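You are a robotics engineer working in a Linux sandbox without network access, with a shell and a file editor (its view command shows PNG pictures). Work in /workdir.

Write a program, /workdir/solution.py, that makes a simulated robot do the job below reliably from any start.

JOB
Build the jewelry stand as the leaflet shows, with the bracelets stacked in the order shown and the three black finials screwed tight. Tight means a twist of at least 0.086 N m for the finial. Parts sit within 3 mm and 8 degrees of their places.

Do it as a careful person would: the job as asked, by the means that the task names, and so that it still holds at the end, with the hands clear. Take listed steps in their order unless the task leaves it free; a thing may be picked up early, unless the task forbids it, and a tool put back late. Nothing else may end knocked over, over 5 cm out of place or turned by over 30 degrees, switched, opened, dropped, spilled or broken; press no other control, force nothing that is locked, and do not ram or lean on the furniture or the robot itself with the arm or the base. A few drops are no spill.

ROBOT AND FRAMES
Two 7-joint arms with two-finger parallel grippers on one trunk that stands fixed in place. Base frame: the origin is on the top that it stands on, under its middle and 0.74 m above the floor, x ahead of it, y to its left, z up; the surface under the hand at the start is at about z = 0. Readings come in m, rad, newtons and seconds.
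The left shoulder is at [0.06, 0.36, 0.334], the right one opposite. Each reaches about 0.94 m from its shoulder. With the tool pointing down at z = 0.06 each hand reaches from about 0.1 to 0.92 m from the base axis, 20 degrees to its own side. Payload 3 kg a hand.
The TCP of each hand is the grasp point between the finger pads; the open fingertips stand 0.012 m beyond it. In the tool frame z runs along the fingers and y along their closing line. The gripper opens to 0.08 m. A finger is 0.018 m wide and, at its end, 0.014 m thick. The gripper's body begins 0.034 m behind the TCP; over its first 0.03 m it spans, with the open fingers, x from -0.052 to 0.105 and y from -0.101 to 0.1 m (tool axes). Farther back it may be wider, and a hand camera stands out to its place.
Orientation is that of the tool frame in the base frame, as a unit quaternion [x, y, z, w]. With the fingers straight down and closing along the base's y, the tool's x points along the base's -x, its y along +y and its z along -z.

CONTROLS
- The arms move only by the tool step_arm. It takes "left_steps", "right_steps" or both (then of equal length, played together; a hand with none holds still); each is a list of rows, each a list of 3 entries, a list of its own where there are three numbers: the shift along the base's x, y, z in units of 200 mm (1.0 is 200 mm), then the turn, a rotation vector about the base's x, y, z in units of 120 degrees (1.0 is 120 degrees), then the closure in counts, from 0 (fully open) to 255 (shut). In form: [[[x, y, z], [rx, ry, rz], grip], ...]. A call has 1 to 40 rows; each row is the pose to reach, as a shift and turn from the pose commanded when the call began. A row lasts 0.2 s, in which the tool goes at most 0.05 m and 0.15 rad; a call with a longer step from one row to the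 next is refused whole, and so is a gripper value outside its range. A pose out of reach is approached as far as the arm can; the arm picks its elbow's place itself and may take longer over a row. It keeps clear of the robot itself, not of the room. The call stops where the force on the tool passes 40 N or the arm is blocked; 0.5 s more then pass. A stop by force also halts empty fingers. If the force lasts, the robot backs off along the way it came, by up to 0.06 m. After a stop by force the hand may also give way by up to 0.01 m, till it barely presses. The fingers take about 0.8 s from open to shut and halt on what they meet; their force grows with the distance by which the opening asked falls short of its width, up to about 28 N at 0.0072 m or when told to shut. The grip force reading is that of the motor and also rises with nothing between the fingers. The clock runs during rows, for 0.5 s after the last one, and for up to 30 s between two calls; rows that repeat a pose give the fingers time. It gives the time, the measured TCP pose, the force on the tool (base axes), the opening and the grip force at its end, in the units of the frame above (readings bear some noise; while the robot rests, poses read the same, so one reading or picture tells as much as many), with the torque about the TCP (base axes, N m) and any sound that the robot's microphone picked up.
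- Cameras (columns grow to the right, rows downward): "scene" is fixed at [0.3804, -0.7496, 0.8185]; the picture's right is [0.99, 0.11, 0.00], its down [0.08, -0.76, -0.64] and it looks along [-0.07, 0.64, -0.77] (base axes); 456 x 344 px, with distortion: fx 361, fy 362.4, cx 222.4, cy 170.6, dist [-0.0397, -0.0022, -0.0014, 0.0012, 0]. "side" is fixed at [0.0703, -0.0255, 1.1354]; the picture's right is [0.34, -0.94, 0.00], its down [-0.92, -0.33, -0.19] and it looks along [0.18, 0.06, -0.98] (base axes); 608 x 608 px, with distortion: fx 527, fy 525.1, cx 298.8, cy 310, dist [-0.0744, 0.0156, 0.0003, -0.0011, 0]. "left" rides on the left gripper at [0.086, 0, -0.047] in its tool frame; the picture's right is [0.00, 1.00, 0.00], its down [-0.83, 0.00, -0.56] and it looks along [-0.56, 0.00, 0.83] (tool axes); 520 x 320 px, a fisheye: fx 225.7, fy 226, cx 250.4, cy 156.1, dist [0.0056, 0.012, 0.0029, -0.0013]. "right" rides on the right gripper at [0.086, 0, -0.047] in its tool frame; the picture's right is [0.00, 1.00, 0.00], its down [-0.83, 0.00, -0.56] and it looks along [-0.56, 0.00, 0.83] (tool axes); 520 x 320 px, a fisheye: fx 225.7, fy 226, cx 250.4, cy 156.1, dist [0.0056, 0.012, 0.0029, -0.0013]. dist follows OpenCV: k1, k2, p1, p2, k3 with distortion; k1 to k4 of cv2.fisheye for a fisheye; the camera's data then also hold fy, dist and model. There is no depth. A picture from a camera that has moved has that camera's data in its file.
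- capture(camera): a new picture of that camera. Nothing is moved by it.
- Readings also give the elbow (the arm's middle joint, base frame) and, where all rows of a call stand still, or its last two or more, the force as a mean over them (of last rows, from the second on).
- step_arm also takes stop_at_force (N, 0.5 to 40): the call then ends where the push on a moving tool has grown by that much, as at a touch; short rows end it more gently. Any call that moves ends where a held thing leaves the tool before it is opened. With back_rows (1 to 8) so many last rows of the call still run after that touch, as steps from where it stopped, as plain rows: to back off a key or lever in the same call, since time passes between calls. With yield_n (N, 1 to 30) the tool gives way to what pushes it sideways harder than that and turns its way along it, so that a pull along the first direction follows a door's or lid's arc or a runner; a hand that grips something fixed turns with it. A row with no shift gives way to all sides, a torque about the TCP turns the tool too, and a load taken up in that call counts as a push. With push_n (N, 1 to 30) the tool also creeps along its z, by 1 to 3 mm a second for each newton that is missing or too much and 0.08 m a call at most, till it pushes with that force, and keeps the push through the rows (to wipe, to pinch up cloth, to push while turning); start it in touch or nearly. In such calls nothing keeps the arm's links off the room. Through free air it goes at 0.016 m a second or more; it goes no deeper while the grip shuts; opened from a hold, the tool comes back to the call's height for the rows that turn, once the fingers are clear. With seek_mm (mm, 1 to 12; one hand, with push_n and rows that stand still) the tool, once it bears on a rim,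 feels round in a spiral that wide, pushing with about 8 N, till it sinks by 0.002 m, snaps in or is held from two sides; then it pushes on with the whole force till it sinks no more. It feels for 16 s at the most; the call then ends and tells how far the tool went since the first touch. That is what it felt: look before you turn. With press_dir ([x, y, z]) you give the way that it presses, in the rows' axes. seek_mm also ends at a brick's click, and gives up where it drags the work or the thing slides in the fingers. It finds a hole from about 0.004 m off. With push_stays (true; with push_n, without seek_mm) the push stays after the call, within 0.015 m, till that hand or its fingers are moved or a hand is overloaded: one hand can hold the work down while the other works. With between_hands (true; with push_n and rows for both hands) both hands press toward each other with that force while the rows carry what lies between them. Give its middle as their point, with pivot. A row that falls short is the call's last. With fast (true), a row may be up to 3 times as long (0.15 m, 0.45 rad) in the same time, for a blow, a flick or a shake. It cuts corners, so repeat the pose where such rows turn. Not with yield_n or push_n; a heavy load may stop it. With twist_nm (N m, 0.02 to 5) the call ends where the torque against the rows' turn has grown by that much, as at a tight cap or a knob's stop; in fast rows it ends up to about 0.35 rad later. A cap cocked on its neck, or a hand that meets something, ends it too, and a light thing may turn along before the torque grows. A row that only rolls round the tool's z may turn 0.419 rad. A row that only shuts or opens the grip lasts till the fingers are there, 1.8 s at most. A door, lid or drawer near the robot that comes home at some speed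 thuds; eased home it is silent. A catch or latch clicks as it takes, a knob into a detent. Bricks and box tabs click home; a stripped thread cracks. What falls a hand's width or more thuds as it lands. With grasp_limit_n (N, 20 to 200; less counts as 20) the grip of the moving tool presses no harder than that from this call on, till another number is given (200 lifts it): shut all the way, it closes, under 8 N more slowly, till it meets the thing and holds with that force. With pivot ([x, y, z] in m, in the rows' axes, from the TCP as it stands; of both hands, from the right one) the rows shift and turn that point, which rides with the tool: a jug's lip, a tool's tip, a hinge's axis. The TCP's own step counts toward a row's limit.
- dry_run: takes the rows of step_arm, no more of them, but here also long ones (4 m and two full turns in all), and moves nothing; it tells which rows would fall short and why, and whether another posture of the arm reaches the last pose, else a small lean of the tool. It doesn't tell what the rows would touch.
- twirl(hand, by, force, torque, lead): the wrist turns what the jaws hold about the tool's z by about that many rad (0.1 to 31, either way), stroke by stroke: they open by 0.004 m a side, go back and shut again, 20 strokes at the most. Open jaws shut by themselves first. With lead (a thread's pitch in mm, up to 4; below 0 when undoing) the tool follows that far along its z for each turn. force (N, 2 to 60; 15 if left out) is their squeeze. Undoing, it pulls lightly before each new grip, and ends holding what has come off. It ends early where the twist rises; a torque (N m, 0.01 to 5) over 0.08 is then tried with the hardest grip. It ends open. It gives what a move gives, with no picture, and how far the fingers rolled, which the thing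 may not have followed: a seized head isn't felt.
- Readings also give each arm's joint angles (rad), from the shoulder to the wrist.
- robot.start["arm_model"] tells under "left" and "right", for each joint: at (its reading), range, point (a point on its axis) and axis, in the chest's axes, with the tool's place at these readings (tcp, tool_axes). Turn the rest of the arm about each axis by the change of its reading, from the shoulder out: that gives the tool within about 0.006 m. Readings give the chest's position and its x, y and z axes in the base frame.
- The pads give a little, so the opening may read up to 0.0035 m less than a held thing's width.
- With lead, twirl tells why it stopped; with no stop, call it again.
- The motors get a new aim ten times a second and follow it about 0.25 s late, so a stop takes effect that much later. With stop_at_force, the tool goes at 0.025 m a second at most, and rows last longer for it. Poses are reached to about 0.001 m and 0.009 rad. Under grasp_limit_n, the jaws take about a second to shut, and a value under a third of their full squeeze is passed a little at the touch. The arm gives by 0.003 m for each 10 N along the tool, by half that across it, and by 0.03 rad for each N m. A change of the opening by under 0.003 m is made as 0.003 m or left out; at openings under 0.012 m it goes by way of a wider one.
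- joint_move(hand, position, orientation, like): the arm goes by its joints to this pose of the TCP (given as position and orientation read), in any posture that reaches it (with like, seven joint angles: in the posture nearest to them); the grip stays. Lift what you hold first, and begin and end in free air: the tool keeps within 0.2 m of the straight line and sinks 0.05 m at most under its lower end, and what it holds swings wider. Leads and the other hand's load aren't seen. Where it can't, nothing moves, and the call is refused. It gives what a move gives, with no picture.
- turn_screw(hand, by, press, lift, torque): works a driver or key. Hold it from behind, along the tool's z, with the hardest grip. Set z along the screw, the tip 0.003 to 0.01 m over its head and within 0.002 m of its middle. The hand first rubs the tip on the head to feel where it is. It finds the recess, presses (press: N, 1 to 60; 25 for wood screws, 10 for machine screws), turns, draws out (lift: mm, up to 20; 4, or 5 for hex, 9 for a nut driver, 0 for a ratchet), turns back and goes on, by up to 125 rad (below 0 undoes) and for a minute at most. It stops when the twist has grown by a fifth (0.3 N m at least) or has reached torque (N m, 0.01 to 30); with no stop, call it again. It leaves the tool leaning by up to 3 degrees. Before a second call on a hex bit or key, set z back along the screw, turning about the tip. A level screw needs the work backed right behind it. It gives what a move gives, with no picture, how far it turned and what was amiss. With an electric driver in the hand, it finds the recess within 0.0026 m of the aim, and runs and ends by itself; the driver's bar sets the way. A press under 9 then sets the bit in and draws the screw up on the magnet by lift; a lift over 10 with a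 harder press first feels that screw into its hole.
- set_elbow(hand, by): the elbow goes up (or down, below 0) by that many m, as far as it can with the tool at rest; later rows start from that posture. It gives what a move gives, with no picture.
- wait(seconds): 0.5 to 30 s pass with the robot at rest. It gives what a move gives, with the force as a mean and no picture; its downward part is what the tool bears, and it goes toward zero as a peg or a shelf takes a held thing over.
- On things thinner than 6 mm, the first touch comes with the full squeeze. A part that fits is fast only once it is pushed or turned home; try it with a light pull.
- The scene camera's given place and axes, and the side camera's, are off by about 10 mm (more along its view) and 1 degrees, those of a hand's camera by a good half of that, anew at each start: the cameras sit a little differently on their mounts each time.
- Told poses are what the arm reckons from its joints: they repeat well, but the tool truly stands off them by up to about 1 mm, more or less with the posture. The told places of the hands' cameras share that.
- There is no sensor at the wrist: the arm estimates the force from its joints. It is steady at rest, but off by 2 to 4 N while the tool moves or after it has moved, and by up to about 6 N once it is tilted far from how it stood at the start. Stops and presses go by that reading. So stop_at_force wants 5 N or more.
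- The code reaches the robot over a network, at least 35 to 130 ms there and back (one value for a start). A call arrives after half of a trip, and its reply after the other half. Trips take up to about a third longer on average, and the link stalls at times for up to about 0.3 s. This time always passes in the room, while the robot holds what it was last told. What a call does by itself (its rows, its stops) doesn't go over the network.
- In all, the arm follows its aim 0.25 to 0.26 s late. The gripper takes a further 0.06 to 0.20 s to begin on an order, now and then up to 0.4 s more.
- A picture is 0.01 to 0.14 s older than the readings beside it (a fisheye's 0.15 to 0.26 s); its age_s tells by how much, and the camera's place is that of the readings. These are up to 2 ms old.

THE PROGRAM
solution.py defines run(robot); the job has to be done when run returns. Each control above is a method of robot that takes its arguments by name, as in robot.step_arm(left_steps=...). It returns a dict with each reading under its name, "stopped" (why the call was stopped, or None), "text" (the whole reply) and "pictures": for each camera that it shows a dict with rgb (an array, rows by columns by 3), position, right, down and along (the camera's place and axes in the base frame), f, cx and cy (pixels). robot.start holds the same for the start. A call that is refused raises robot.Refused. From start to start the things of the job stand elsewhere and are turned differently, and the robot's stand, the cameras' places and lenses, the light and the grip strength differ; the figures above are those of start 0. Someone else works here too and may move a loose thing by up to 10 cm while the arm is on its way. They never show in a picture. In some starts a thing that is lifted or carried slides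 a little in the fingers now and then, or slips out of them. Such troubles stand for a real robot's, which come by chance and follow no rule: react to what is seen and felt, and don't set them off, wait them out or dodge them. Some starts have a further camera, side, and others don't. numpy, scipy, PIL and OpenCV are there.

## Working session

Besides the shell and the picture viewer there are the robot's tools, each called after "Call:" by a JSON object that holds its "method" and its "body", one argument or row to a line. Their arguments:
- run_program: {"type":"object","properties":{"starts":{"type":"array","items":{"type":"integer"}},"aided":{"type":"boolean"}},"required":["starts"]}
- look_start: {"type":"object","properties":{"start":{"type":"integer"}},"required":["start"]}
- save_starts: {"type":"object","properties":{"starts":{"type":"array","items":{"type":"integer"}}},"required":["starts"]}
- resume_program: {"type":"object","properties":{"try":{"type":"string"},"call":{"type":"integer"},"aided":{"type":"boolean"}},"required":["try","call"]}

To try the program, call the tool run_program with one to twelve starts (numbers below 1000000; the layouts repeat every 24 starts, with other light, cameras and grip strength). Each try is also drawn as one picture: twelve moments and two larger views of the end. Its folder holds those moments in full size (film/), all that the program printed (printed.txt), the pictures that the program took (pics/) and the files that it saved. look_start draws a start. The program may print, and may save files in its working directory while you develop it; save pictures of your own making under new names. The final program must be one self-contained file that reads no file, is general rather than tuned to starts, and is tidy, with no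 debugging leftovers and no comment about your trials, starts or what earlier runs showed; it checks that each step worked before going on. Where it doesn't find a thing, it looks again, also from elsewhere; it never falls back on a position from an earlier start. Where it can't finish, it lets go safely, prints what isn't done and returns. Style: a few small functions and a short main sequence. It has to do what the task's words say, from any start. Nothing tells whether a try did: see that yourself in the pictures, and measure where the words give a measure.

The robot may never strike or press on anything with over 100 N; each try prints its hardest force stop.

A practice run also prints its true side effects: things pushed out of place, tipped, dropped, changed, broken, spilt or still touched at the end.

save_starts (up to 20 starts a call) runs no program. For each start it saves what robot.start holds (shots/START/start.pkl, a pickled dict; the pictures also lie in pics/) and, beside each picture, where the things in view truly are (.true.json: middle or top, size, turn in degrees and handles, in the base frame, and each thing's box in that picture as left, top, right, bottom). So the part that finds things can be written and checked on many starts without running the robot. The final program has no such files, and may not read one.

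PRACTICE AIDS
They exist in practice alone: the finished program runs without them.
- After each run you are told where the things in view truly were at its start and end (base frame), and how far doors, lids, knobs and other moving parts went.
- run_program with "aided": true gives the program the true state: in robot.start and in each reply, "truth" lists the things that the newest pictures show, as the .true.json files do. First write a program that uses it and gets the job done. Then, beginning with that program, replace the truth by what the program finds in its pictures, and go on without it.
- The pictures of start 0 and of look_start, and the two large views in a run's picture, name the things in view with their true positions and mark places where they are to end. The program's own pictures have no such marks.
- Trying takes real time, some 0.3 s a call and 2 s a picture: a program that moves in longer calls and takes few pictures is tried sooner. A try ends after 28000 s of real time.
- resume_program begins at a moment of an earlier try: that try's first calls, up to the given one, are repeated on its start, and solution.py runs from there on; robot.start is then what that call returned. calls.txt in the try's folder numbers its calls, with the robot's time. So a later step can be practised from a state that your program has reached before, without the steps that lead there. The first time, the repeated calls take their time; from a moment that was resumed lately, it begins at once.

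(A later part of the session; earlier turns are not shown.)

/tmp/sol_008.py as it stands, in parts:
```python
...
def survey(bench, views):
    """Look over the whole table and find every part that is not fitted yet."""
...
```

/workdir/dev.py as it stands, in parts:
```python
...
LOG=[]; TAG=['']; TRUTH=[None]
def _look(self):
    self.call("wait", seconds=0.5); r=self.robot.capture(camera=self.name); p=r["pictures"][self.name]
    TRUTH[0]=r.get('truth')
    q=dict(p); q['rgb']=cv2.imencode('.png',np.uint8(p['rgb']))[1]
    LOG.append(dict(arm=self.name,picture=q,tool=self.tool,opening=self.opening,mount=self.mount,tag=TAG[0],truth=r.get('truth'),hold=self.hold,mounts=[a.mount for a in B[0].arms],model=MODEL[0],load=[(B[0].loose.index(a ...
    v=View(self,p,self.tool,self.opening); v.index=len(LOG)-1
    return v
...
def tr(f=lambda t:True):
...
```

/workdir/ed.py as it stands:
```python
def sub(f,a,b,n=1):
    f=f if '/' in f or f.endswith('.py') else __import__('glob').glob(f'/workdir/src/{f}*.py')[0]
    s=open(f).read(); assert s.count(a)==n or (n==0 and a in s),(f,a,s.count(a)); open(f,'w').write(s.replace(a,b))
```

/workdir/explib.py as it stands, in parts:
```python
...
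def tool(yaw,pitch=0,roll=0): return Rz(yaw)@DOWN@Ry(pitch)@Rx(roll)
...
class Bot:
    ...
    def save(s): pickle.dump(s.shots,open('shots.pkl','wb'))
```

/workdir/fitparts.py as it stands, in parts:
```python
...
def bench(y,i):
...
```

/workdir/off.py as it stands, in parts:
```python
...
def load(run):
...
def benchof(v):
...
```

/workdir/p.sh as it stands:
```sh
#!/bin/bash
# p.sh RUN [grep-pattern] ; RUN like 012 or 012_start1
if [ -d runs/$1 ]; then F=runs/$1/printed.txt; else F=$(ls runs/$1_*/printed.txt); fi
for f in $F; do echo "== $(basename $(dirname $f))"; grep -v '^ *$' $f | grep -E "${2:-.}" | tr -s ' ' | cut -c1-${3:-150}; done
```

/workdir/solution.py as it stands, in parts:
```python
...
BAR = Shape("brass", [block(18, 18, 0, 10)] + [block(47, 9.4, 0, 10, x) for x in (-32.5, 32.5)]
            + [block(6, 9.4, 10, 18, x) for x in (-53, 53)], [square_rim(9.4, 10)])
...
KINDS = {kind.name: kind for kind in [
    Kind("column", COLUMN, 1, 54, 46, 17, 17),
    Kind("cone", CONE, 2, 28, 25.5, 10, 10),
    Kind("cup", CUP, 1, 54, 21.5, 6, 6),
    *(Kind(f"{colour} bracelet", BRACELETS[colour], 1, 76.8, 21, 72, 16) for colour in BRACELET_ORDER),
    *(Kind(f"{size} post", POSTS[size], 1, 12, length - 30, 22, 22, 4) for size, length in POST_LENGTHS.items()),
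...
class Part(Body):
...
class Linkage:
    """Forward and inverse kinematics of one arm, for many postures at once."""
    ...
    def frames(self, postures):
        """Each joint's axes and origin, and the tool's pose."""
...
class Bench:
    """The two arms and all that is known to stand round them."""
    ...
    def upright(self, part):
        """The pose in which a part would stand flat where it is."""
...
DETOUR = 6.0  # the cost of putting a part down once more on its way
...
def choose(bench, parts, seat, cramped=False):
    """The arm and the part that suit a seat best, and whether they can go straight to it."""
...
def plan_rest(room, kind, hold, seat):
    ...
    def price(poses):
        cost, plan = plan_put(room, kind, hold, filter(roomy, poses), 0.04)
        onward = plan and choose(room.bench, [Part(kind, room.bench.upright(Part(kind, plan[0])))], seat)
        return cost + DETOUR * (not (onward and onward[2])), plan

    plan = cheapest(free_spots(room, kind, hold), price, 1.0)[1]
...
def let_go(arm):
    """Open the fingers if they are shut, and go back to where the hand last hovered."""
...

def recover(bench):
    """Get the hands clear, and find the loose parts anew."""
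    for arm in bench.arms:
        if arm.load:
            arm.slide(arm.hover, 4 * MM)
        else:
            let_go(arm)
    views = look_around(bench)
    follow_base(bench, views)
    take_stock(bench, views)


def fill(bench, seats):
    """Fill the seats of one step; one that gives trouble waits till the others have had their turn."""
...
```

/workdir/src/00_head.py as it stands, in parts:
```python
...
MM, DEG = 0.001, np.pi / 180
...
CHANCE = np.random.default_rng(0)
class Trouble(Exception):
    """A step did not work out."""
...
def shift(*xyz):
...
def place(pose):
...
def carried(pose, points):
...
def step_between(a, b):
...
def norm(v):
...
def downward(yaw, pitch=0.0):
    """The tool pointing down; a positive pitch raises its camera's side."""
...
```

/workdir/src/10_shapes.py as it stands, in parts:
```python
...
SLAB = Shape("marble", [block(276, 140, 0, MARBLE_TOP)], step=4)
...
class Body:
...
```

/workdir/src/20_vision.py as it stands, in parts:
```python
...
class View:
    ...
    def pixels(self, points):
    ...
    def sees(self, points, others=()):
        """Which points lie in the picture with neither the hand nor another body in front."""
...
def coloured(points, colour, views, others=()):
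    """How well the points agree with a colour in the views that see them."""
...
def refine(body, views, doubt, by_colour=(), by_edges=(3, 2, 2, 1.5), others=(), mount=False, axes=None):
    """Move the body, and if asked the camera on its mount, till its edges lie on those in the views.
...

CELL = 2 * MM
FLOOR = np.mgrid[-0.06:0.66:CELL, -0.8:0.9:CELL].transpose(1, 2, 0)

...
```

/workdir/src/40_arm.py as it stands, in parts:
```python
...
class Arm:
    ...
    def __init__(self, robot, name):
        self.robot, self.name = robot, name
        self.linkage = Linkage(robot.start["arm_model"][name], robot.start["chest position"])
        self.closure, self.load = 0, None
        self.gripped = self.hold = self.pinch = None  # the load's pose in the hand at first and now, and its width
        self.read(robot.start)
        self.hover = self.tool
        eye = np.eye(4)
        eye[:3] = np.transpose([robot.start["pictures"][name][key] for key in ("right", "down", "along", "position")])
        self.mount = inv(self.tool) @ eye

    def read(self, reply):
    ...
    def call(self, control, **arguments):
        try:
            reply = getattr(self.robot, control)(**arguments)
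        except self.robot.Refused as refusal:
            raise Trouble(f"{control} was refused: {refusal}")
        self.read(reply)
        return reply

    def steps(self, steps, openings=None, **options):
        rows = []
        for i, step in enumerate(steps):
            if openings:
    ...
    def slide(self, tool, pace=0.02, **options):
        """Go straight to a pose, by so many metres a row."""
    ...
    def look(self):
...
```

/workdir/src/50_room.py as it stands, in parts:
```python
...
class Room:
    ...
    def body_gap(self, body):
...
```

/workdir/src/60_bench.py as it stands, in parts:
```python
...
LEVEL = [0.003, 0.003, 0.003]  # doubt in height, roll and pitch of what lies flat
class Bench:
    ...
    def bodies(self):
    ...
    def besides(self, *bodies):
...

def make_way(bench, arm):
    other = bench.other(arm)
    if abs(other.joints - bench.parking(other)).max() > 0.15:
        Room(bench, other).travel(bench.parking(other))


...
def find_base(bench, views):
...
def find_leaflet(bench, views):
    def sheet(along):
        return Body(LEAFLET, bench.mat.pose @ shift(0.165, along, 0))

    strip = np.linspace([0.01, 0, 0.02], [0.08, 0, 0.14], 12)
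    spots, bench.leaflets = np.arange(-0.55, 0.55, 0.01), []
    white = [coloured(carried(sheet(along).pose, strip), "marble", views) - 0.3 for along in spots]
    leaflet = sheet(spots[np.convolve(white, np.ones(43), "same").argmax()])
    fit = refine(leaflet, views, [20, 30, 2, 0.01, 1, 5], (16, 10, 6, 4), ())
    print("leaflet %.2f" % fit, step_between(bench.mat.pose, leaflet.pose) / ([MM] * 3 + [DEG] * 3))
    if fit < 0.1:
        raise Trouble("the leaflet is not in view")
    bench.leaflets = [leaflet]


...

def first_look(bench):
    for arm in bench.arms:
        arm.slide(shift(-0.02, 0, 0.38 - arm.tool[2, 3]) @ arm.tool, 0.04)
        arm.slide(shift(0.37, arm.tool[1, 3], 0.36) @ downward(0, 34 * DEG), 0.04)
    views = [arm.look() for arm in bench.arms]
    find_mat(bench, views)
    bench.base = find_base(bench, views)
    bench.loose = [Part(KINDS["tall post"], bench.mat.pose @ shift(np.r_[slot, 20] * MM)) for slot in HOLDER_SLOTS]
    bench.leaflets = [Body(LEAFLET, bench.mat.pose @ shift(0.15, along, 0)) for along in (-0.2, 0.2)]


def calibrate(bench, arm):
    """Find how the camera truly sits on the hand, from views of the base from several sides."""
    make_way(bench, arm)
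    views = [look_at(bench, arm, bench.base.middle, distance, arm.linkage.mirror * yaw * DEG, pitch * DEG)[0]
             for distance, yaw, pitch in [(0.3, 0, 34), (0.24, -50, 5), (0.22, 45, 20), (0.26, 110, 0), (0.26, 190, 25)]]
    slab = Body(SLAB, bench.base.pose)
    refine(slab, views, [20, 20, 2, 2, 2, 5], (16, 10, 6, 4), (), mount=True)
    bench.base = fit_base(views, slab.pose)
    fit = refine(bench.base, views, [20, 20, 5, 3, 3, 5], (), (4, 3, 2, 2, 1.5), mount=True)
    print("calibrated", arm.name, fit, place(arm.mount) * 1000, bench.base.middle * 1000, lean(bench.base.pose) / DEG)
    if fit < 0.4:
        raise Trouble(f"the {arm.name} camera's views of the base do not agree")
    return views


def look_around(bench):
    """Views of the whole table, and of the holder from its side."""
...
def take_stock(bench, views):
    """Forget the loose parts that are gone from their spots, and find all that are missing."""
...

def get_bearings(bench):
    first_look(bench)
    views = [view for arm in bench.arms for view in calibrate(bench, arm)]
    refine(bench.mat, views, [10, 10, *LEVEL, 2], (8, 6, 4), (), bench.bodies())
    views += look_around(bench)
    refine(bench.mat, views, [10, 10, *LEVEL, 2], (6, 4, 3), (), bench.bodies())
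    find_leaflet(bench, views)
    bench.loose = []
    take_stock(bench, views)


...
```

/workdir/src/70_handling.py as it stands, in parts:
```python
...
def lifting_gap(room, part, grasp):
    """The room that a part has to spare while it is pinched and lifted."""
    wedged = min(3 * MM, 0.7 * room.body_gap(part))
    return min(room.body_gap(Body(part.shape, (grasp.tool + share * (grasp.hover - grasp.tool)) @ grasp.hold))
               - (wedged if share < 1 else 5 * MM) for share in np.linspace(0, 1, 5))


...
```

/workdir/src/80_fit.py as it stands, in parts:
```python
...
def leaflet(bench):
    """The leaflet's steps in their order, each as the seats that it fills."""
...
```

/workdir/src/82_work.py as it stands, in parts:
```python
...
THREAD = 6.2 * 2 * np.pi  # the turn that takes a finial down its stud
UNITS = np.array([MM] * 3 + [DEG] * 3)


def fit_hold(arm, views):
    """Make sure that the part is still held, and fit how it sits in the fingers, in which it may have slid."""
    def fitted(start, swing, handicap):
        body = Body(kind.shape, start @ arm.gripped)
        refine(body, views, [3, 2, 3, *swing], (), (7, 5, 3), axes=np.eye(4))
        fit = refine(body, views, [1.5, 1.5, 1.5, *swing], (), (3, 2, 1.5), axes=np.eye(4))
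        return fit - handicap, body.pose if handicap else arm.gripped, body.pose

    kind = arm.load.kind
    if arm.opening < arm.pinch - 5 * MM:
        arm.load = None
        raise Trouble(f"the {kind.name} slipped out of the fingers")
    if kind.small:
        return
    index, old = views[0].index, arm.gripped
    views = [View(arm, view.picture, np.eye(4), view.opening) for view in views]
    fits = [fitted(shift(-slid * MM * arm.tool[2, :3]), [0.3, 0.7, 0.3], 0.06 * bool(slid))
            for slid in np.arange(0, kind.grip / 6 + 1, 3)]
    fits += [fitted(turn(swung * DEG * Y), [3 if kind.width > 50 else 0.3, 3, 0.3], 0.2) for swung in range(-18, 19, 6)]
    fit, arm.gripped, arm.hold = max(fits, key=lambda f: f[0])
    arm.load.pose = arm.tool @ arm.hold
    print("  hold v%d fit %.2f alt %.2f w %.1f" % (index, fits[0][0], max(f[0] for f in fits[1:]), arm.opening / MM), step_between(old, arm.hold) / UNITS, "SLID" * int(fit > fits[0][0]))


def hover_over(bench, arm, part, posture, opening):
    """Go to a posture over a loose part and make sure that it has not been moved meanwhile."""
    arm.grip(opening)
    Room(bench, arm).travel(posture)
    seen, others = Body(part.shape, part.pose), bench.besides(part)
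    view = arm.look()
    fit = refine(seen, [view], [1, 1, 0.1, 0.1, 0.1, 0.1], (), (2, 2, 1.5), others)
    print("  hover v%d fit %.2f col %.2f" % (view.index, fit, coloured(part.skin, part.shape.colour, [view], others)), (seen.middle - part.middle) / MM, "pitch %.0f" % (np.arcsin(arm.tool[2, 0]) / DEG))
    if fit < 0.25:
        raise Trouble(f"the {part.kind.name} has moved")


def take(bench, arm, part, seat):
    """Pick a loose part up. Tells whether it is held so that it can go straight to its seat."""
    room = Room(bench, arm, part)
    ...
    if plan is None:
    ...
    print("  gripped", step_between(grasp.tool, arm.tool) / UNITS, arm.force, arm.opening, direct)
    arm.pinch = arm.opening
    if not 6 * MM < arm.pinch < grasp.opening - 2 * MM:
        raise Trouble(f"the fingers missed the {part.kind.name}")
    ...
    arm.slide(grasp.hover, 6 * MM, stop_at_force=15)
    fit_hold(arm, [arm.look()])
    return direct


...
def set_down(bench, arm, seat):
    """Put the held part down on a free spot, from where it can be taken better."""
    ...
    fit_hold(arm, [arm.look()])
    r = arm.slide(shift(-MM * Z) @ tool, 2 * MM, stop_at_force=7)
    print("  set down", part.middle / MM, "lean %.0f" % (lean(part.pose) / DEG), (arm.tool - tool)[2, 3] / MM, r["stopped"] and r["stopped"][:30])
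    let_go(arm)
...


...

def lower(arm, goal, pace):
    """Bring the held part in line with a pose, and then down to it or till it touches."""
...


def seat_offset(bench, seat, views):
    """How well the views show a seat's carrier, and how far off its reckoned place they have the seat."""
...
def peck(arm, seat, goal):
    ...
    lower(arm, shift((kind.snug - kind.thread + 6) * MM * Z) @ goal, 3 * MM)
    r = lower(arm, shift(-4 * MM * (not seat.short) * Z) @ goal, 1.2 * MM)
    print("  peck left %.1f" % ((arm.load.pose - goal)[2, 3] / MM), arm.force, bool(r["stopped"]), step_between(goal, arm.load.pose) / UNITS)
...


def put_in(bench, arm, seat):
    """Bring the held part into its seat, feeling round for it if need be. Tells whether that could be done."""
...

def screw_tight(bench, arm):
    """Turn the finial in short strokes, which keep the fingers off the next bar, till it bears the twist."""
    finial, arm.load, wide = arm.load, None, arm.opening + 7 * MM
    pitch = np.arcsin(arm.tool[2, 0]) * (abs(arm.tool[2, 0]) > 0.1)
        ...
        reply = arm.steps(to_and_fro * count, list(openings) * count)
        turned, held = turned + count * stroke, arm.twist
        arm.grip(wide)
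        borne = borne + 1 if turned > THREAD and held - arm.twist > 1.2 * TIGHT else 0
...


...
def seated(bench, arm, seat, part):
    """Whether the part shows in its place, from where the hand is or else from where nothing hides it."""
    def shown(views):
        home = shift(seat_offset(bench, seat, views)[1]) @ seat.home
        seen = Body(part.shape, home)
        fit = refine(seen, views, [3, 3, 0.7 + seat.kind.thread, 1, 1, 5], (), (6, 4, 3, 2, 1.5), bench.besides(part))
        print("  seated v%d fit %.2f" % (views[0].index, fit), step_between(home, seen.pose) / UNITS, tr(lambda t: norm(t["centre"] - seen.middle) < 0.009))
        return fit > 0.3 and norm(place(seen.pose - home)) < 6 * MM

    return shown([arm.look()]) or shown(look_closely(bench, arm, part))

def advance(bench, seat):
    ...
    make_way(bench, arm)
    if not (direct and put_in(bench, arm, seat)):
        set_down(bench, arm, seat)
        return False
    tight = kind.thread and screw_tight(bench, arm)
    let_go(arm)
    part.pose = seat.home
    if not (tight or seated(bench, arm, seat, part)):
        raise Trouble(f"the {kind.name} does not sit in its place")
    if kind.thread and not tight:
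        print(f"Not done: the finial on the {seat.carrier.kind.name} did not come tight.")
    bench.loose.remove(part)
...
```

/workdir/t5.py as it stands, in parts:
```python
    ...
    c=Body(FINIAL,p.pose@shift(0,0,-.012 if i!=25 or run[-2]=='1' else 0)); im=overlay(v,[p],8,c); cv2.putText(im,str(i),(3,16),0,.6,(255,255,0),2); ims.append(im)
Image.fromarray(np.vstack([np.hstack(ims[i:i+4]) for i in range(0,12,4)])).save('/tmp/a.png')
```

```bash
cd /workdir && ls runs/*/views.pkl | sed 's/.*start//;s/\/.*//' | sort -n | uniq | tr '\n' ' '; cat mont.py; cat > lf.py <<'E'
# lf.py RUN... : rectified leaflet from the best view
from off import *
import os
ims=[]
for run in sys.argv[1:]:
    V=load(run); b=benchof(V[-1]); L=b.leaflets[0]
    u,w=np.meshgrid(np.linspace(.21,-.21,420),np.linspace(1,0,300))
    P=carried(L.pose,np.c_[w.ravel()*.145,u.ravel(),.005+w.ravel()*.26])
    c=P.reshape(300,420,3)[40:170:10,::20].reshape(-1,3)
    def q(v):
        s=v.sees(c); px=v.pixels(c).reshape(13,21,2); a=np.abs(np.cross(np.gradient(px,axis=0),np.gradient(px,axis=1))).ravel()
        return (np.sqrt(a)*s).sum()
    v=max(V[:60],key=q); px=np.float32(v.pixels(P).reshape(300,420,2))
    im=cv2.remap(np.uint8(v.picture['rgb']),px[...,0],px[...,1],cv2.INTER_CUBIC); cv2.putText(im,run,(2,290),0,.5,(255,0,0)); ims.append(im); del V
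from PIL import Image
while len(ims)%3: ims.append(0*ims[0])
Image.fromarray(np.vstack([np.hstack(ims[i:i+3]) for i in range(0,len(ims),3)])).save('/tmp/a.png')
E
python3 lf.py 021_start0 021_start2 021_start3 021_start7 021_start10 021_start16 2>&1 | tail -3
```

```text
0 1 2 3 4 5 6 7 9 10 11 13 15 16 import sys,pickle,numpy as np,cv2
from PIL import Image
def mont(ims,out,cols=3,scale=1,labels=None,rot=False):
    L=[]
    for i,im in enumerate(ims):
        im=np.asarray(im,np.uint8)
        if rot: im=im[::-1,::-1]
        im=cv2.resize(im,None,fx=scale,fy=scale,interpolation=cv2.INTER_CUBIC if scale>=1 else cv2.INTER_AREA)
        cv2.putText(im,str(labels[i] if labels else i),(3,16),0,0.55,(0,255,255),2); L.append(im)
    h=max(a.shape[0] for a in L); w=max(a.shape[1] for a in L)
    W=np.zeros((h*((len(L)+cols-1)//cols),w*cols,3),np.uint8)
    for i,a in enumerate(L): W[h*(i//cols):h*(i//cols)+a.shape[0],w*(i%cols):w*(i%cols)+a.shape[1]]=a
    Image.fromarray(W).save(out)
/workdir/lf.py:11: DeprecationWarning: Arrays of 2-dimensional vectors are deprecated. Use arrays of 3-dimensional vectors instead. (deprecated in NumPy 2.0)
  s=v.sees(c); px=v.pixels(c).reshape(13,21,2); a=np.abs(np.cross(np.gradient(px,axis=0),np.gradient(px,axis=1))).ravel()
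```

View /tmp/a.png

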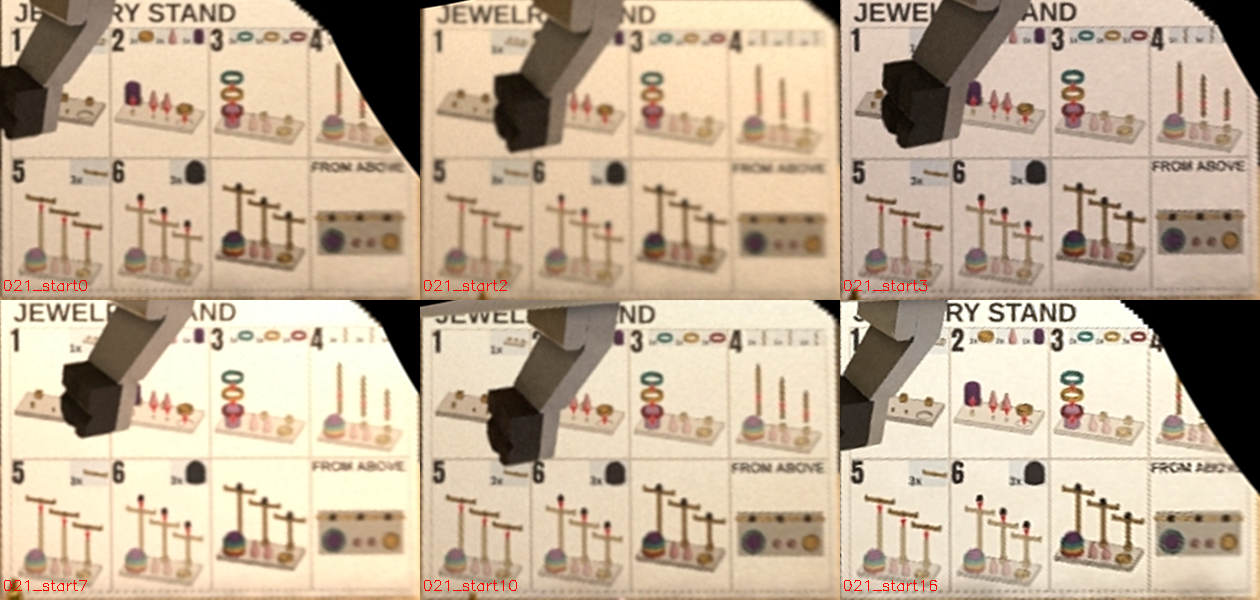

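```bash
cd /workdir && python3 - <<'E'
from ed import *
import re,glob
# lifting gap
sub('70','wedged = min(3 * MM, 0.7 * room.body_gap(part))','wedged = min(3 * MM, room.body_gap(part) - 1.5 * MM)')
# slip detection at each call
sub('40','''        self.read(reply)
        return reply
''','''        self.read(reply)
        if self.load and self.opening < self.pinch - 5 * MM:
            lost, self.load = self.load, None
            raise Trouble(f"the {lost.kind.name} slipped out of the fingers")
        return reply
''')
sub('82','''    """Make sure that the part is still held, and fit how it sits in the fingers, in which it may have slid."""''','''    """Fit how the held part sits in the fingers, in which it may have slid."""''')
sub('82','''    if arm.opening < arm.pinch - 5 * MM:
        arm.load = None
        raise Trouble(f"the {kind.name} slipped out of the fingers")
''','')
sub('82','''    if not 6 * MM < arm.pinch < grasp.opening - 2 * MM:''','''    if not 0.45 * part.kind.width * MM < arm.pinch < grasp.opening - 2 * MM:''')
sub('82','''    fit_hold(arm, [arm.look()])
    return direct
''','''    fit_hold(arm, [arm.look()])
    return direct and arm.pinch > 0.7 * part.kind.width * MM
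''')
sub('82','''def screw_tight(bench, arm):''','''def screw_tight(bench, arm, finial):''')
sub('82','''    finial, arm.load, wide = arm.load, None, arm.opening + 7 * MM''','''    arm.load, wide = None, (finial.kind.width + 7) * MM''')
sub('82','''        turned, held = turned + count * stroke, arm.twist
''','''        if arm.opening < wide / 2:
            raise Trouble("the finial is not on its stud")
        turned, held = turned + count * stroke, arm.twist
''')
sub('82','''    if not (direct and put_in(bench, arm, seat)):
        set_down(bench, arm, seat)
        return False
    tight = kind.thread and screw_tight(bench, arm)
''','''    try:
        if not (direct and put_in(bench, arm, seat)):
            set_down(bench, arm, seat)
            return False
    except Trouble:
        if arm.load or norm((part.middle - place(seat.home))[:2]) > 5 * MM:
            raise
        part.pose = seat.pose  # it slipped right over its seat and may have dropped in
    tight = kind.thread and screw_tight(bench, arm, part)
''')
E
grep -n "print(" src/*.py | cut -c1-140; ./p.sh 021 'gripped' 200 | awk '{print $(NF-1),$NF}' | sort -n | uniq -c | awk '{printf "%s:%s%s ",$2*1000,$1,substr($3,1,1)}'
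```

```text
src/40_arm.py:87:            print("  !!", trouble, self.name, self.joints, posture, led[-1])
src/60_bench.py:126:    print("  base gain %.2f" % gain, step_between(old, moved.pose) / UNITS)
src/60_bench.py:141:    print("leaflet %.2f" % fit, step_between(bench.mat.pose, leaflet.pose) / ([MM] * 3 + [DEG] * 3))
src/60_bench.py:198:    print("calibrated", arm.name, fit, place(arm.mount) * 1000, bench.base.middle * 1000, lean(bench.base.pose) / DEG)
src/60_bench.py:221:    print("  stock", *("%s %.2f" % (p.kind.name[:4], coloured(p.skin, p.shape.colour, views, bench.besides(p))) for p in
src/60_bench.py:266:    print("  settle v%d fit %.2f lean %.1f off flat %.1f" % (views[0].index, fit, lean(part.pose) / DEG, norm(flat.skin 
src/82_work.py:26:    print("  hold v%d fit %.2f alt %.2f w %.1f" % (index, fits[0][0], max(f[0] for f in fits[1:]), arm.opening / MM), step
src/82_work.py:36:    print("  hover v%d fit %.2f col %.2f" % (view.index, fit, coloured(part.skin, part.shape.colour, [view], others)), (se
src/82_work.py:53:    print("  gripped", step_between(grasp.tool, arm.tool) / UNITS, arm.force, arm.opening, direct)
src/82_work.py:82:    print("  set down", part.middle / MM, "lean %.0f" % (lean(part.pose) / DEG), (arm.tool - tool)[2, 3] / MM, r["stopped"
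src/82_work.py:121:    print("  carrier fit %.2f" % fit, offset / MM, "v%d" % views[0].index)
src/82_work.py:151:    print("  peck left %.1f" % ((arm.load.pose - goal)[2, 3] / MM), arm.force, bool(r["stopped"]), step_between(goal, arm
src/82_work.py:201:        print("%.2f" % (held - arm.twist), end="* " if turned > THREAD else " ")
src/82_work.py:202:    print("screw", stroke, "%.2f" % pitch)
src/82_work.py:224:    arm.look(); print("  before", tr(lambda t: norm((t["centre"] - bar.middle)[:2]) < 0.009))
src/82_work.py:228:    print("  pinch", arm.opening, arm.force)
src/82_work.py:230:    arm.look(); print("  after", tr(lambda t: norm((t["centre"] - bar.middle)[:2]) < 0.009))
src/82_work.py:241:        print("  seated v%d fit %.2f" % (views[0].index, fit), step_between(home, seen.pose) / UNITS, tr(lambda t: norm(t
src/82_work.py:258:        print(kind.name, arm.name, part.middle / MM)
src/82_work.py:280:        print(f"Not done: the finial on the {seat.carrier.kind.name} did not come tight.")
src/82_work.py:309:            print(f"Trying again: {trouble}.")
0:1F 0:10 0:10 0:10 0:10 0:10 0:10 0:10 0:10 0:2l 9.1:1F 9.2:1F 9.4:3F 9.5:1F 9.6:3F 9.8:1F 9.9:1F 10.1:1F 11.8:3T 11.9:6T 12:1F 12:9T 12.1:3T 12.2:3T 17.4:1T 17.5:3T 17.6:4F 17.6:11T 17.8:1F 17.8:9T 22:2T 22.3:2T 22.4:1T 22.6:2F 22.6:4T 22.7:6T 22.8:2T 22.9:4T 23:1F 23:1T 23.1:1F 23.1:2T 23.8:1F 24.1:1T 26.2:1T 26.3:1T 26.4:1T 26.6:9T 26.8:1T 26.9:2T 52.5:1T 52.6:2T 52.9:2T 53.1:1T 53.2:2T 53.4:1T 53.5:1T 53.6:1T 53.9:1T 54:3T 54.1:1T 74.5:1T 74.7:2T 74.9:3F 74.9:5T 75.1:1F 75.2:1T 75.4:1F 75.4:1T 75.5:1F 75.5:1T 75.6:2F 75.6:3T 75.9:2T 76:1F 76:7T 76.2:1T 
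```

```bash
cd /workdir && grep -n "pinch" src/*.py | cut -c1-150 && python3 - <<'E'
from ed import *
import re,glob
sub('40','''        if self.load and self.opening < self.pinch - 5 * MM:''','''        if self.load and self.opening < 0.4 * self.load.kind.width * MM:''')
sub('40','''        self.gripped = self.hold = self.pinch = None  # the load's pose in the hand at first and now, and its width''','''        self.gripped = self.hold = None  # the load's pose in the hand, as it was gripped and as last seen''')
sub('82','''    arm.pinch = arm.opening
    if not 0.45 * part.kind.width * MM < arm.pinch < grasp.opening - 2 * MM:''','''    if not 0.45 * part.kind.width * MM < arm.opening < grasp.opening - 2 * MM:''')
sub('82','arm.pinch','arm.opening',0)
sub('dev.py','a.gripped,a.pinch,a.hover) if','a.gripped,0,a.hover) if')
E
grep -n "pinch\b" src/*.py | cut -c1-120
```

```text
src/40_arm.py:35:        self.gripped = self.hold = self.pinch = None  # the load's pose in the hand at first and now, and its width
src/40_arm.py:58:        if self.load and self.opening < self.pinch - 5 * MM:
src/70_handling.py:20:    """(cost, spot, yaw, skew) for the places to pinch a part; the pinch turns it by the skew."""
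src/70_handling.py:61:    """The room that a part has to spare while it is pinched and lifted."""
src/82_work.py:54:    arm.pinch = arm.opening
src/82_work.py:55:    if not 0.45 * part.kind.width * MM < arm.pinch < grasp.opening - 2 * MM:
src/82_work.py:57:    hold = grasp.hold if arm.pinch < (part.kind.width + 2) * MM else inv(grasp.tool) @ part.pose
src/82_work.py:63:    return direct and arm.pinch > 0.7 * part.kind.width * MM
src/82_work.py:208:    """Screwing drags a bar round within its play; a pinch on one of its arms turns it back in line."""
src/82_work.py:228:    print("  pinch", arm.opening, arm.force)
src/70_handling.py:20:    """(cost, spot, yaw, skew) for the places to pinch a part; the pinch turns it by the skew."""
src/82_work.py:207:    """Screwing drags a bar round within its play; a pinch on one of its arms turns it back in line."
src/82_work.py:227:    print("  pinch", arm.opening, arm.force)
```

```bash
cd /workdir && cat > s2.py <<'E'
from off import *
import re,io,contextlib,collections
R=collections.defaultdict(list)
for run in sys.argv[1:]:
    V=load(run); idx=[int(i) for i in re.findall(r'seated v(\d+)',open(f'runs/{run}/printed.txt').read())]
    last=benchof(V[-1])
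    for n,i in enumerate(idx):
        v=V[i]; b=benchof(v); full=benchof(V[-1]); full.base=b.base
        seats=[s for st in leaflet(full) for s in st]
        for m,seat in enumerate(seats):
            if m<n or m>n+3: continue
            if seat.carrier is not b.base:
                c=[p for p in b.fitted if p.kind is seat.carrier.kind]
                if not c: continue
                seat.carrier=c[0]
            part=min(b.loose,key=lambda p:norm(place(p.pose-seat.home))) if m==n else None
            with contextlib.redirect_stdout(io.StringIO()): cf,o=seat_offset(b,seat,[v])
            home=shift(o)@seat.home; seen=Body(seat.kind.shape,home); oth=b.besides(part)
            fit=refine(seen,[v],[3,3,.7+seat.kind.thread,1,1,5],(),(6,4,3,2,1.5),oth)
            if m>n and fit==0: continue
            R[seat.kind.name,m==n].append((cf,fit,coloured(seen.skin,seen.shape.colour,[v],oth)))
    del V
np.set_printoptions(precision=2)
for k in sorted(R): a=np.array(R[k]); print(k,len(a),'min',a.min(0),'max',a.max(0))
E
python3 s2.py 021_start{0,2,3,4,7,9,10,16}
```

```text
('bar', False) 23 min [0.52 0.32 0.13] max [0.94 0.56 0.78]
('bar', True) 24 min [0.44 0.57 0.4 ] max [0.83 0.79 0.82]
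('column', False) 15 min [0.52 0.08 0.  ] max [0.87 0.61 0.  ]
('column', True) 8 min [0.68 0.84 0.71] max [0.86 0.9  0.74]
('cone', False) 8 min [0.7  0.16 0.  ] max [0.81 0.37 0.01]
('cone', True) 16 min [0.52 0.76 0.8 ] max [0.87 0.9  0.93]
('cup', False) 16 min [0.52 0.13 0.  ] max [0.87 0.48 0.42]
('cup', True) 8 min [0.69 0.81 0.73] max [0.87 0.94 0.79]
('finial', False) 44 min [ 0.    0.15 -0.  ] max [0.96 0.62 0.05]
('medium post', False) 24 min [0.67 0.13 0.01] max [0.91 0.35 0.17]
('medium post', True) 8 min [0.77 0.61 0.4 ] max [0.88 0.79 0.72]
('red bracelet', False) 18 min [0.52 0.25 0.  ] max [0.87 0.65 0.  ]
('red bracelet', True) 8 min [0.68 0.66 0.63] max [0.88 0.81 0.69]
('short post', False) 20 min [0.74 0.03 0.01] max [0.91 0.79 0.6 ]
('short post', True) 8 min [0.8  0.58 0.57] max [0.88 0.76 0.78]
('tall post', False) 24 min [0.67 0.14 0.02] max [0.88 0.32 0.35]
('tall post', True) 8 min [0.72 0.54 0.4 ] max [0.91 0.83 0.74]
('teal bracelet', False) 17 min [0.67 0.2  0.  ] max [0.88 0.5  0.  ]
('teal bracelet', True) 8 min [0.8  0.74 0.57] max [0.85 0.77 0.68]
('yellow bracelet', False) 17 min [0.68 0.19 0.  ] max [0.88 0.66 0.52]
('yellow bracelet', True) 8 min [0.67 0.63 0.57] max [0.82 0.82 0.81]
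```

```bash
cd /workdir && sed -i "s/^for k in sorted(R).*/for k in sorted(R): a=np.array(R[k]); p=np.sort(a[:,1]**2*a[:,2]); print(k,len(a),p[:4] if k[1] else p[::-1][:9])/" s2.py && python3 s2.py 021_start{0,2,3,4,7,9,10,16} 020_start{1,6,15}
```

```text
('bar', False) 31 [0.14 0.12 0.11 0.11 0.1  0.09 0.09 0.08 0.08]
('bar', True) 33 [0.15 0.19 0.19 0.2 ]
('column', False) 20 [0. 0. 0. 0. 0. 0. 0. 0. 0.]
('column', True) 11 [0.51 0.51 0.52 0.52]
('cone', False) 11 [0. 0. 0. 0. 0. 0. 0. 0. 0.]
('cone', True) 22 [0.51 0.52 0.54 0.57]
('cup', False) 22 [0.04 0.02 0.02 0.01 0.01 0.01 0.01 0.01 0.  ]
('cup', True) 11 [0.52 0.52 0.56 0.57]
('finial', False) 58 [0.01 0.01 0.01 0.   0.   0.   0.   0.   0.  ]
('medium post', False) 32 [0.04 0.02 0.02 0.01 0.01 0.01 0.01 0.01 0.01]
('medium post', True) 11 [0.15 0.17 0.17 0.21]
('red bracelet', False) 26 [0. 0. 0. 0. 0. 0. 0. 0. 0.]
('red bracelet', True) 11 [0.28 0.3  0.33 0.33]
('short post', False) 27 [0.04 0.04 0.03 0.02 0.01 0.   0.   0.   0.  ]
('short post', True) 11 [0.22 0.23 0.24 0.26]
('tall post', False) 33 [0.03 0.02 0.02 0.02 0.01 0.01 0.01 0.01 0.01]
('tall post', True) 11 [0.21 0.21 0.22 0.23]
('teal bracelet', False) 24 [0. 0. 0. 0. 0. 0. 0. 0. 0.]
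('teal bracelet', True) 11 [0.31 0.33 0.34 0.34]
('yellow bracelet', False) 24 [0.23 0.   0.   0.   0.   0.   0.   0.   0.  ]
('yellow bracelet', True) 11 [0.24 0.26 0.34 0.36]
```

```bash
cd /workdir && cat runs/02[01]_*/printed.txt | grep "hover v" | awk '{print $4*$4*$6,$4,$6}' | sort -n | head -14 | tr '\n' ';'; echo; cat runs/02[01]_*/printed.txt | grep "carrier fit" | awk '{print $3}' | sort -n | head -24 | tr '\n' ' '; echo; cat runs/02[01]_*/printed.txt | grep "settle v" | awk '{print $4}' | sort -n | head -24 | tr '\n' ' '; cat > s3.py <<'E'
from off import *
import re,io,contextlib,collections
R=[]
for run in sys.argv[1:]:
    V=load(run); idx=[int(i) for i in re.findall(r'carrier fit.* v(\d+)\n *peck',open(f'runs/{run}/printed.txt').read())]
    for i in idx[:10]:
        b=benchof(V[i]); seat=next(leaflet(b))[0]; p=b.base.pose
        for d in (0,.03,.065):
            a=CHANCE.random()*6.28; b.base.pose=shift(d*np.cos(a),d*np.sin(a),0)@p
            with contextlib.redirect_stdout(io.StringIO()): R.append(seat_offset(b,seat,V[i:i+2])[0])
np.set_printoptions(precision=2)
R=np.sort(np.reshape(R,(-1,3)),axis=0); print(R[:5,0],R[-8:,1],R[-8:,2])
E
python3 s3.py 021_start{0,2,3,4,7,9,10,16}
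```

```text
0 0.02 0.00;0.01922 0.31 0.20;0.088218 0.39 0.58;0.101376 0.48 0.44;0.119103 0.37 0.87;0.147392 0.56 0.47;0.148877 0.53 0.53;0.158752 0.44 0.82;0.178929 0.47 0.81;0.181976 0.46 0.86;0.184092 0.46 0.87;0.184525 0.55 0.61;0.184671 0.51 0.71;0.1875 0.50 0.75;
0.00 0.00 0.00 0.00 0.00 0.00 0.00 0.00 0.00 0.00 0.00 0.00 0.00 0.22 0.33 0.34 0.43 0.44 0.44 0.45 0.45 0.45 0.46 0.46 
0.07 0.44 0.45 0.46 0.46 0.47 0.47 0.47 0.47 0.47 0.48 0.48 0.48 0.48 0.48 0.48 0.49 0.49 0.49 0.49 0.50 0.50 0.50 0.51 [0.44 0.5  0.5  0.55 0.56] [0.33 0.33 0.34 0.35 0.35 0.35 0.36 0.38] [0.29 0.29 0.31 0.32 0.32 0.33 0.36 0.38]
```

```bash
cd /workdir && grep -B2 -A3 "fit 0.31 col 0.20" runs/02[01]_*/printed.txt | tr -s ' ' | cut -c1-150; grep -A1 -E "carrier fit 0.(22|33|34)" runs/02[01]_*/printed.txt | tr -s ' ' | cut -c1-130
```

```text
runs/020_start0/printed.txt-bar left [381.63 301.3 14.31]
runs/020_start0/printed.txt- settle v114 fit 0.66 lean 0.9 off flat 0.6 [383.64 298.93 15.31]
runs/020_start0/printed.txt: hover v118 fit 0.31 col 0.20 [-1.5 0.64 -0. ] pitch -0
runs/020_start0/printed.txt-Trying again: the fingers met something on their way down to the bar.
runs/020_start0/printed.txt- base gain 0.00 [ 0.44 0.25 0. -0. 0. 0. ]
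runs/020_start0/printed.txt- stock bar 0.68 bar 0.11 bar 0.72 fini 0.66 fini 0.49 fini 0.43
runs/020_start16/printed.txt: carrier fit 0.34 [ 3.46 -3.39 -0. 0.37 0.36 -0.25]
runs/020_start16/printed.txt- peck left 4.2 [-3.3 -0.1 2.7] True [-0.04 -1.22 4.23 -0.24 -0.32 0.33]
--
runs/020_start16/printed.txt: carrier fit 0.22 [-1.78 -5.49 -0.01 0.23 -0.6 0.44]
runs/020_start16/printed.txt-Trying again: the seat of the finial is not where it was.
--
runs/020_start16/printed.txt: carrier fit 0.33 [-1.03 -7.2 -0.03 0.67 -0.51 1.35]
runs/020_start16/printed.txt- peck left -3.4 [-5.3 2. -1.1] False [ 0.34 -0.32 -3.37 -0.04 -0.07 -0.23]
```

```bash
cd /workdir && python3 - <<'E'
from ed import *
import re,glob
sub('20','''CELL = 2 * MM
''','''def evidence(body, views, doubt, by_edges, others):
    """Refine a body's pose, and tell by its edges and its colour how surely it is there, from 0 to 1."""
    return refine(body, views, doubt, (), by_edges, others) ** 2 * coloured(body.skin, body.shape.colour, views, others)


CELL = 2 * MM
''')
s=open('src/82_work.py').read()
a=s.index('    seen, others = Body(part.shape, part.pose), bench.besides(part)'); b=s.index('        raise Trouble(f"the {part.kind.name} has moved")')
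s=s[:a]+'''    sure = evidence(Body(part.shape, part.pose), [arm.look()], [1, 1] + [0.1] * 4, (2, 2, 1.5), bench.besides(part))
    print("  hover v%d sure %.2f" % (len(LOG) - 1, sure), "pitch %.0f" % (np.arcsin(arm.tool[2, 0]) / DEG))
    if sure < 0.04:
'''+s[b:]
a=s.index('    def shown(views):'); b=s.index('    return shown([arm.look()])')
s=s[:a]+'''    def shown(views):
        fit, offset = seat_offset(bench, seat, views)
        seen = Body(part.shape, shift(offset) @ seat.home)
        sure = evidence(seen, views, [3, 3, 0.7 + seat.kind.thread, 1, 1, 5], (6, 4, 3, 2, 1.5), bench.besides(part))
        print("  seated v%d sure %.2f" % (views[0].index, sure), step_between(shift(offset) @ seat.home, seen.pose) / UNITS, tr(lambda t: norm(t["centre"] - seen.middle) < 0.009))
        return fit > 0.35 and sure > 0.11 and norm(place(seen.pose - seat.home) - offset) < 6 * MM

'''+s[b:]
open('src/82_work.py','w').write(s)
sub('82','''    if fit < 0.25:
        raise Trouble(f"the seat of''','''    if fit < 0.4 - 0.1 * min(1, bench.whim):
        raise Trouble(f"the seat of''')
sub('82','''    r = arm.slide(shift(-MM * Z) @ tool, 2 * MM, stop_at_force=7)''','''    arm.slide(shift(-MM * Z) @ tool, 2 * MM, stop_at_force=7)''')
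sub('82',''', (arm.tool - tool)[2, 3] / MM, r["stopped"] and r["stopped"][:30])''',''', (arm.tool - tool)[2, 3] / MM)''')
sub('82','    r = lower(arm,','    lower(arm,')
sub('82',' bool(r["stopped"]),','')
sub('82','''UNITS = np.array([MM] * 3 + [DEG] * 3)\n''','''UNITS = np.array([MM] * 3 + [DEG] * 3)  # DEV\n''')
sub('82','''    index, old = views[0].index, arm.gripped\n''','''    index, old = views[0].index, arm.gripped  # DEV\n''')
s=open('src/82_work.py').read(); s=re.sub(r'    arm.look\(\); print\("  (before|after)".*\n','',s); open('src/82_work.py','w').write(s)

# start-up with second tries
sub('60','''def make_way(bench, arm):''','''def persist(bench, step, *arguments):
    """Take a step, and where it gives trouble take it again a little differently."""
    for bench.whim in (0, 0.7, 1.4):
        try:
            return step(bench, *arguments)
        except Trouble as trouble:
            print(f"Trying again: {trouble}.")
    return step(bench, *arguments)


def make_way(bench, arm):''')
sub('60','''def first_look(bench):
    for arm in bench.arms:
        arm.slide(shift(-0.02, 0, 0.38 - arm.tool[2, 3]) @ arm.tool, 0.04)
        arm.slide(shift(0.37, arm.tool[1, 3], 0.36) @ downward(0, 34 * DEG), 0.04)
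''','''def first_look(bench):
    """Find the mat and the base from high up. Till the posts and the leaflet are found, give them ample room."""
    aside = 0.05 * bench.whim * CHANCE.choice((-1, 1))
    for arm in bench.arms:
        arm.slide(shift(-0.02, 0, 0.38 - arm.tool[2, 3]) @ arm.tool, 0.04)
        arm.slide(shift(0.37, arm.tool[1, 3] + aside, 0.36 + 0.04 * bench.whim) @ downward(0, 34 * DEG), 0.04)
''')
sub('60','''    if fit < 0.4:
        raise Trouble(f"the {arm.name} camera's''','''    if fit < 0.4:
        arm.mount = mount
        bench.base = find_base(bench, views[-1:])
        raise Trouble(f"the {arm.name} camera's''')
sub('60','''    slab = Body(SLAB, bench.base.pose)
''','''    slab, mount = Body(SLAB, bench.base.pose), arm.mount
''')
sub('60','''def get_bearings(bench):
    first_look(bench)
    views = [view for arm in bench.arms for view in calibrate(bench, arm)]
    refine(bench.mat, views, [10, 10, *LEVEL, 2], (8, 6, 4), (), bench.bodies())
    views += look_around(bench)
    refine(bench.mat, views, [10, 10, *LEVEL, 2], (6, 4, 3), (), bench.bodies())
    find_leaflet(bench, views)
    bench.loose = []
    take_stock(bench, views)
''','''def survey(bench, views):
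    views = views + look_around(bench)
    refine(bench.mat, views, [10, 10, *LEVEL, 2], (6, 4, 3), (), bench.bodies())
    bench.leaflets, bench.loose = [find_leaflet(bench, views)], []
    take_stock(bench, views)


def get_bearings(bench):
    persist(bench, first_look)
    views = [view for arm in bench.arms for view in persist(bench, calibrate, arm)]
    refine(bench.mat, views, [10, 10, *LEVEL, 2], (8, 6, 4), (), bench.bodies())
    persist(bench, survey, views)
''')
sub('60','''    spots, bench.leaflets = np.arange(-0.55, 0.55, 0.01), []''','''    spots = np.arange(-0.55, 0.55, 0.01)''')
sub('60','''    bench.leaflets = [leaflet]''','''    return leaflet''')
for f in glob.glob('src/*.py'):
    L=open(f).read().split('\n')
    L=[l+'  # DEV' if re.match(r' *print\(',l) and 'Trying again' not in l and 'Not done' not in l and not l.endswith('# DEV') else l for l in L]
    open(f,'w').write('\n'.join(L))
E
cat runs/02[01]_*/printed.txt | grep -E "^calibrated" | awk '{printf "%.2f\n",$3}' | sort -n | head -8 | tr '\n' ' '; cat runs/0*/printed.txt | grep -E "^leaflet" | awk '{print $2}' | sort -n | head -8 | tr '\n' ' '; python3 - <<'E'
import pickle
for n in range(24):
    s=pickle.load(open(f'/workdir/shots/{n}/start.pkl','rb')); print(n,[round(x,2) for x in list(s['left_position'])+list(s['right_position'])],end='; ')
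E
```

```text
0.76 0.76 0.76 0.76 0.77 0.77 0.77 0.77 0.42 0.55 0.55 0.56 0.57 0.58 0.58 0.59 0 [0.55, 0.3, 0.34, 0.58, -0.16, 0.26]; 1 [0.46, 0.23, 0.3, 0.53, -0.22, 0.28]; 2 [0.57, 0.39, 0.28, 0.52, -0.19, 0.27]; 3 [0.45, 0.5, 0.35, 0.59, 0.02, 0.31]; 4 [0.42, 0.56, 0.25, 0.48, 0.07, 0.27]; 5 [0.57, 0.29, 0.34, 0.54, -0.28, 0.25]; 6 [0.48, 0.51, 0.29, 0.54, 0.08, 0.3]; 7 [0.51, 0.47, 0.33, 0.48, -0.03, 0.27]; 8 [0.45, 0.5, 0.34, 0.55, 0.1, 0.33]; 9 [0.46, 0.29, 0.33, 0.67, -0.19, 0.34]; 10 [0.59, 0.2, 0.29, 0.57, -0.32, 0.34]; 11 [0.56, 0.16, 0.28, 0.47, -0.37, 0.31]; 12 [0.57, 0.32, 0.25, 0.54, -0.1, 0.35]; 13 [0.47, 0.45, 0.3, 0.48, 0.01, 0.29]; 14 [0.46, 0.4, 0.31, 0.59, -0.05, 0.25]; 15 [0.54, 0.35, 0.35, 0.63, -0.1, 0.27]; 16 [0.53, 0.38, 0.34, 0.57, -0.13, 0.35]; 17 [0.53, 0.37, 0.34, 0.59, -0.04, 0.31]; 18 [0.35, 0.54, 0.29, 0.55, 0.09, 0.34]; 19 [0.56, 0.36, 0.29, 0.53, -0.05, 0.25]; 20 [0.41, 0.52, 0.32, 0.48, 0.05, 0.26]; 21 [0.46, 0.49, 0.34, 0.61, 0.01, 0.35]; 22 [0.51, 0.26, 0.28, 0.54, -0.13, 0.27]; 23 [0.5, 0.41, 0.33, 0.56, -0.05, 0.35]; 
```

```bash
cd /workdir && cat > src/90_main.py <<'E'
# ------------------------------------------------------------------ the job

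def build(bench):
    get_bearings(bench)
    for seats in leaflet(bench):
        fill(bench, seats)
    for part in bench.fitted:
        if part.shape is BAR:
            persist(bench, square_up, part)


def stand_clear(bench):
    """Put down what is still held, and take both hands out of the way."""
    draw_back(bench)
    for arm in bench.arms:
        if arm.load:
            set_down(bench, arm, None)
    for arm in bench.arms:
        make_way(bench, arm)


def run(robot):
    bench = Bench(robot)
    try:
        build(bench)
    except Trouble as trouble:
        left = [name for name, kind in KINDS.items() if sum(part.kind is kind for part in bench.fitted) < kind.count]
        print(f"Not done: {trouble}. Still to be fitted: {', '.join(left) or 'nothing'}.")
    try:
        if bench.base:
            persist(bench, stand_clear)
    except Trouble as trouble:
        print(f"Not done: the hands are not parked, as {trouble}.")
E
python3 - <<'E'
from ed import *
sub('82','''def recover(bench):
    """Get the hands clear, and find the loose parts anew."""
    for arm in bench.arms:
        if arm.load:
            arm.slide(arm.hover, 4 * MM)
        else:
            let_go(arm)
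    views''','''def draw_back(bench):
    for arm in bench.arms:
        if arm.load:
            arm.slide(arm.hover, 4 * MM)
        else:
            let_go(arm)


def recover(bench):
    """Get the hands clear, and find the base and the loose parts anew."""
    draw_back(bench)
    views''')
sub('70','''        onward = plan and choose(room.bench, [Part(kind, room.bench.upright(Part(kind, plan[0])))], seat)
        return cost + DETOUR * (not (onward and onward[2])), plan
''','''        if plan and seat:
            onward = choose(room.bench, [Part(kind, room.bench.upright(Part(kind, plan[0])))], seat)
            cost += DETOUR * (not (onward and onward[2]))
        return cost, plan
''')
sub('40','''            lost, self.load = self.load, None
''','''            lost, self.load = self.load, None
''')
E
cat > build.sh <<'E'
#!/bin/bash
# build.sh dev.py eX.py: dev build ; build.sh (no args): final build without the # DEV lines
cd /workdir
if [ $# = 0 ]; then cat src/[0-9]*.py | grep -v '# DEV$' > solution.py; else cat src/[0-9]*.py $@ > solution.py; fi
python3 -m py_compile solution.py && wc -l solution.py
E
grep -h -E "left the tool|slipped out" runs/*/printed.txt | cut -c1-90; grep -l -E "left the tool|slipped out" runs/*/printed.txt; python3 - <<'E'
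from off import *
s=pickle.load(open('shots/7/start.pkl','rb')); L=Linkage(s['arm_model']['right'],s['chest position'])
print(place(L.frames(np.array([[-0.27,-0.01,0.51,2.93,-0.22,0.79,-0.1],[0.22,0.28,0.1,2.48,0.18,0.95,0.17]]))[2])*1000)
E
grep -n -E " 3(0[0-9]|1[0-5])\.[0-9]" runs/021_start7/calls.txt | cut -c1-100 | head -12
```

```text
  ## right step_arm t283 v50 right joints allow a turn about the tool's z of: [4.712, -2.7
Trying again: the cup slipped out of the fingers.
  ## right joint_move t522 v87 stopped (right hand): the held thing left the tool; the com
Trying again: the yellow bracelet slipped out of the fingers.
0.00 -0.02 0.00 0.01 0.00 -0.05 0.04 0.02 -0.08 0.03 0.00 0.02 0.16 0.03 0.06 0.02 0.02 0.
  ## right joint_move t314 v50 stopped (right hand): the held thing left the tool; the com
Trying again: the red bracelet slipped out of the fingers.
runs/019_start3/printed.txt
runs/020_start1/printed.txt
runs/021_start7/printed.txt
[[ 267.4 -329.8   72.8]
 [ 384.8 -224.1   69.3]]
197:197 300.1 s joint_move
198:198 301.2 s wait
199:199 301.2 s capture
200:200 304.7 s step_arm
201:201 306.2 s step_arm
202:202 309.0 s step_arm
203:203 310.1 s wait
204:204 310.2 s capture
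205:205 314.2 s joint_move
206:206 315.0 s step_arm
207:207 315.8 s step_arm
```

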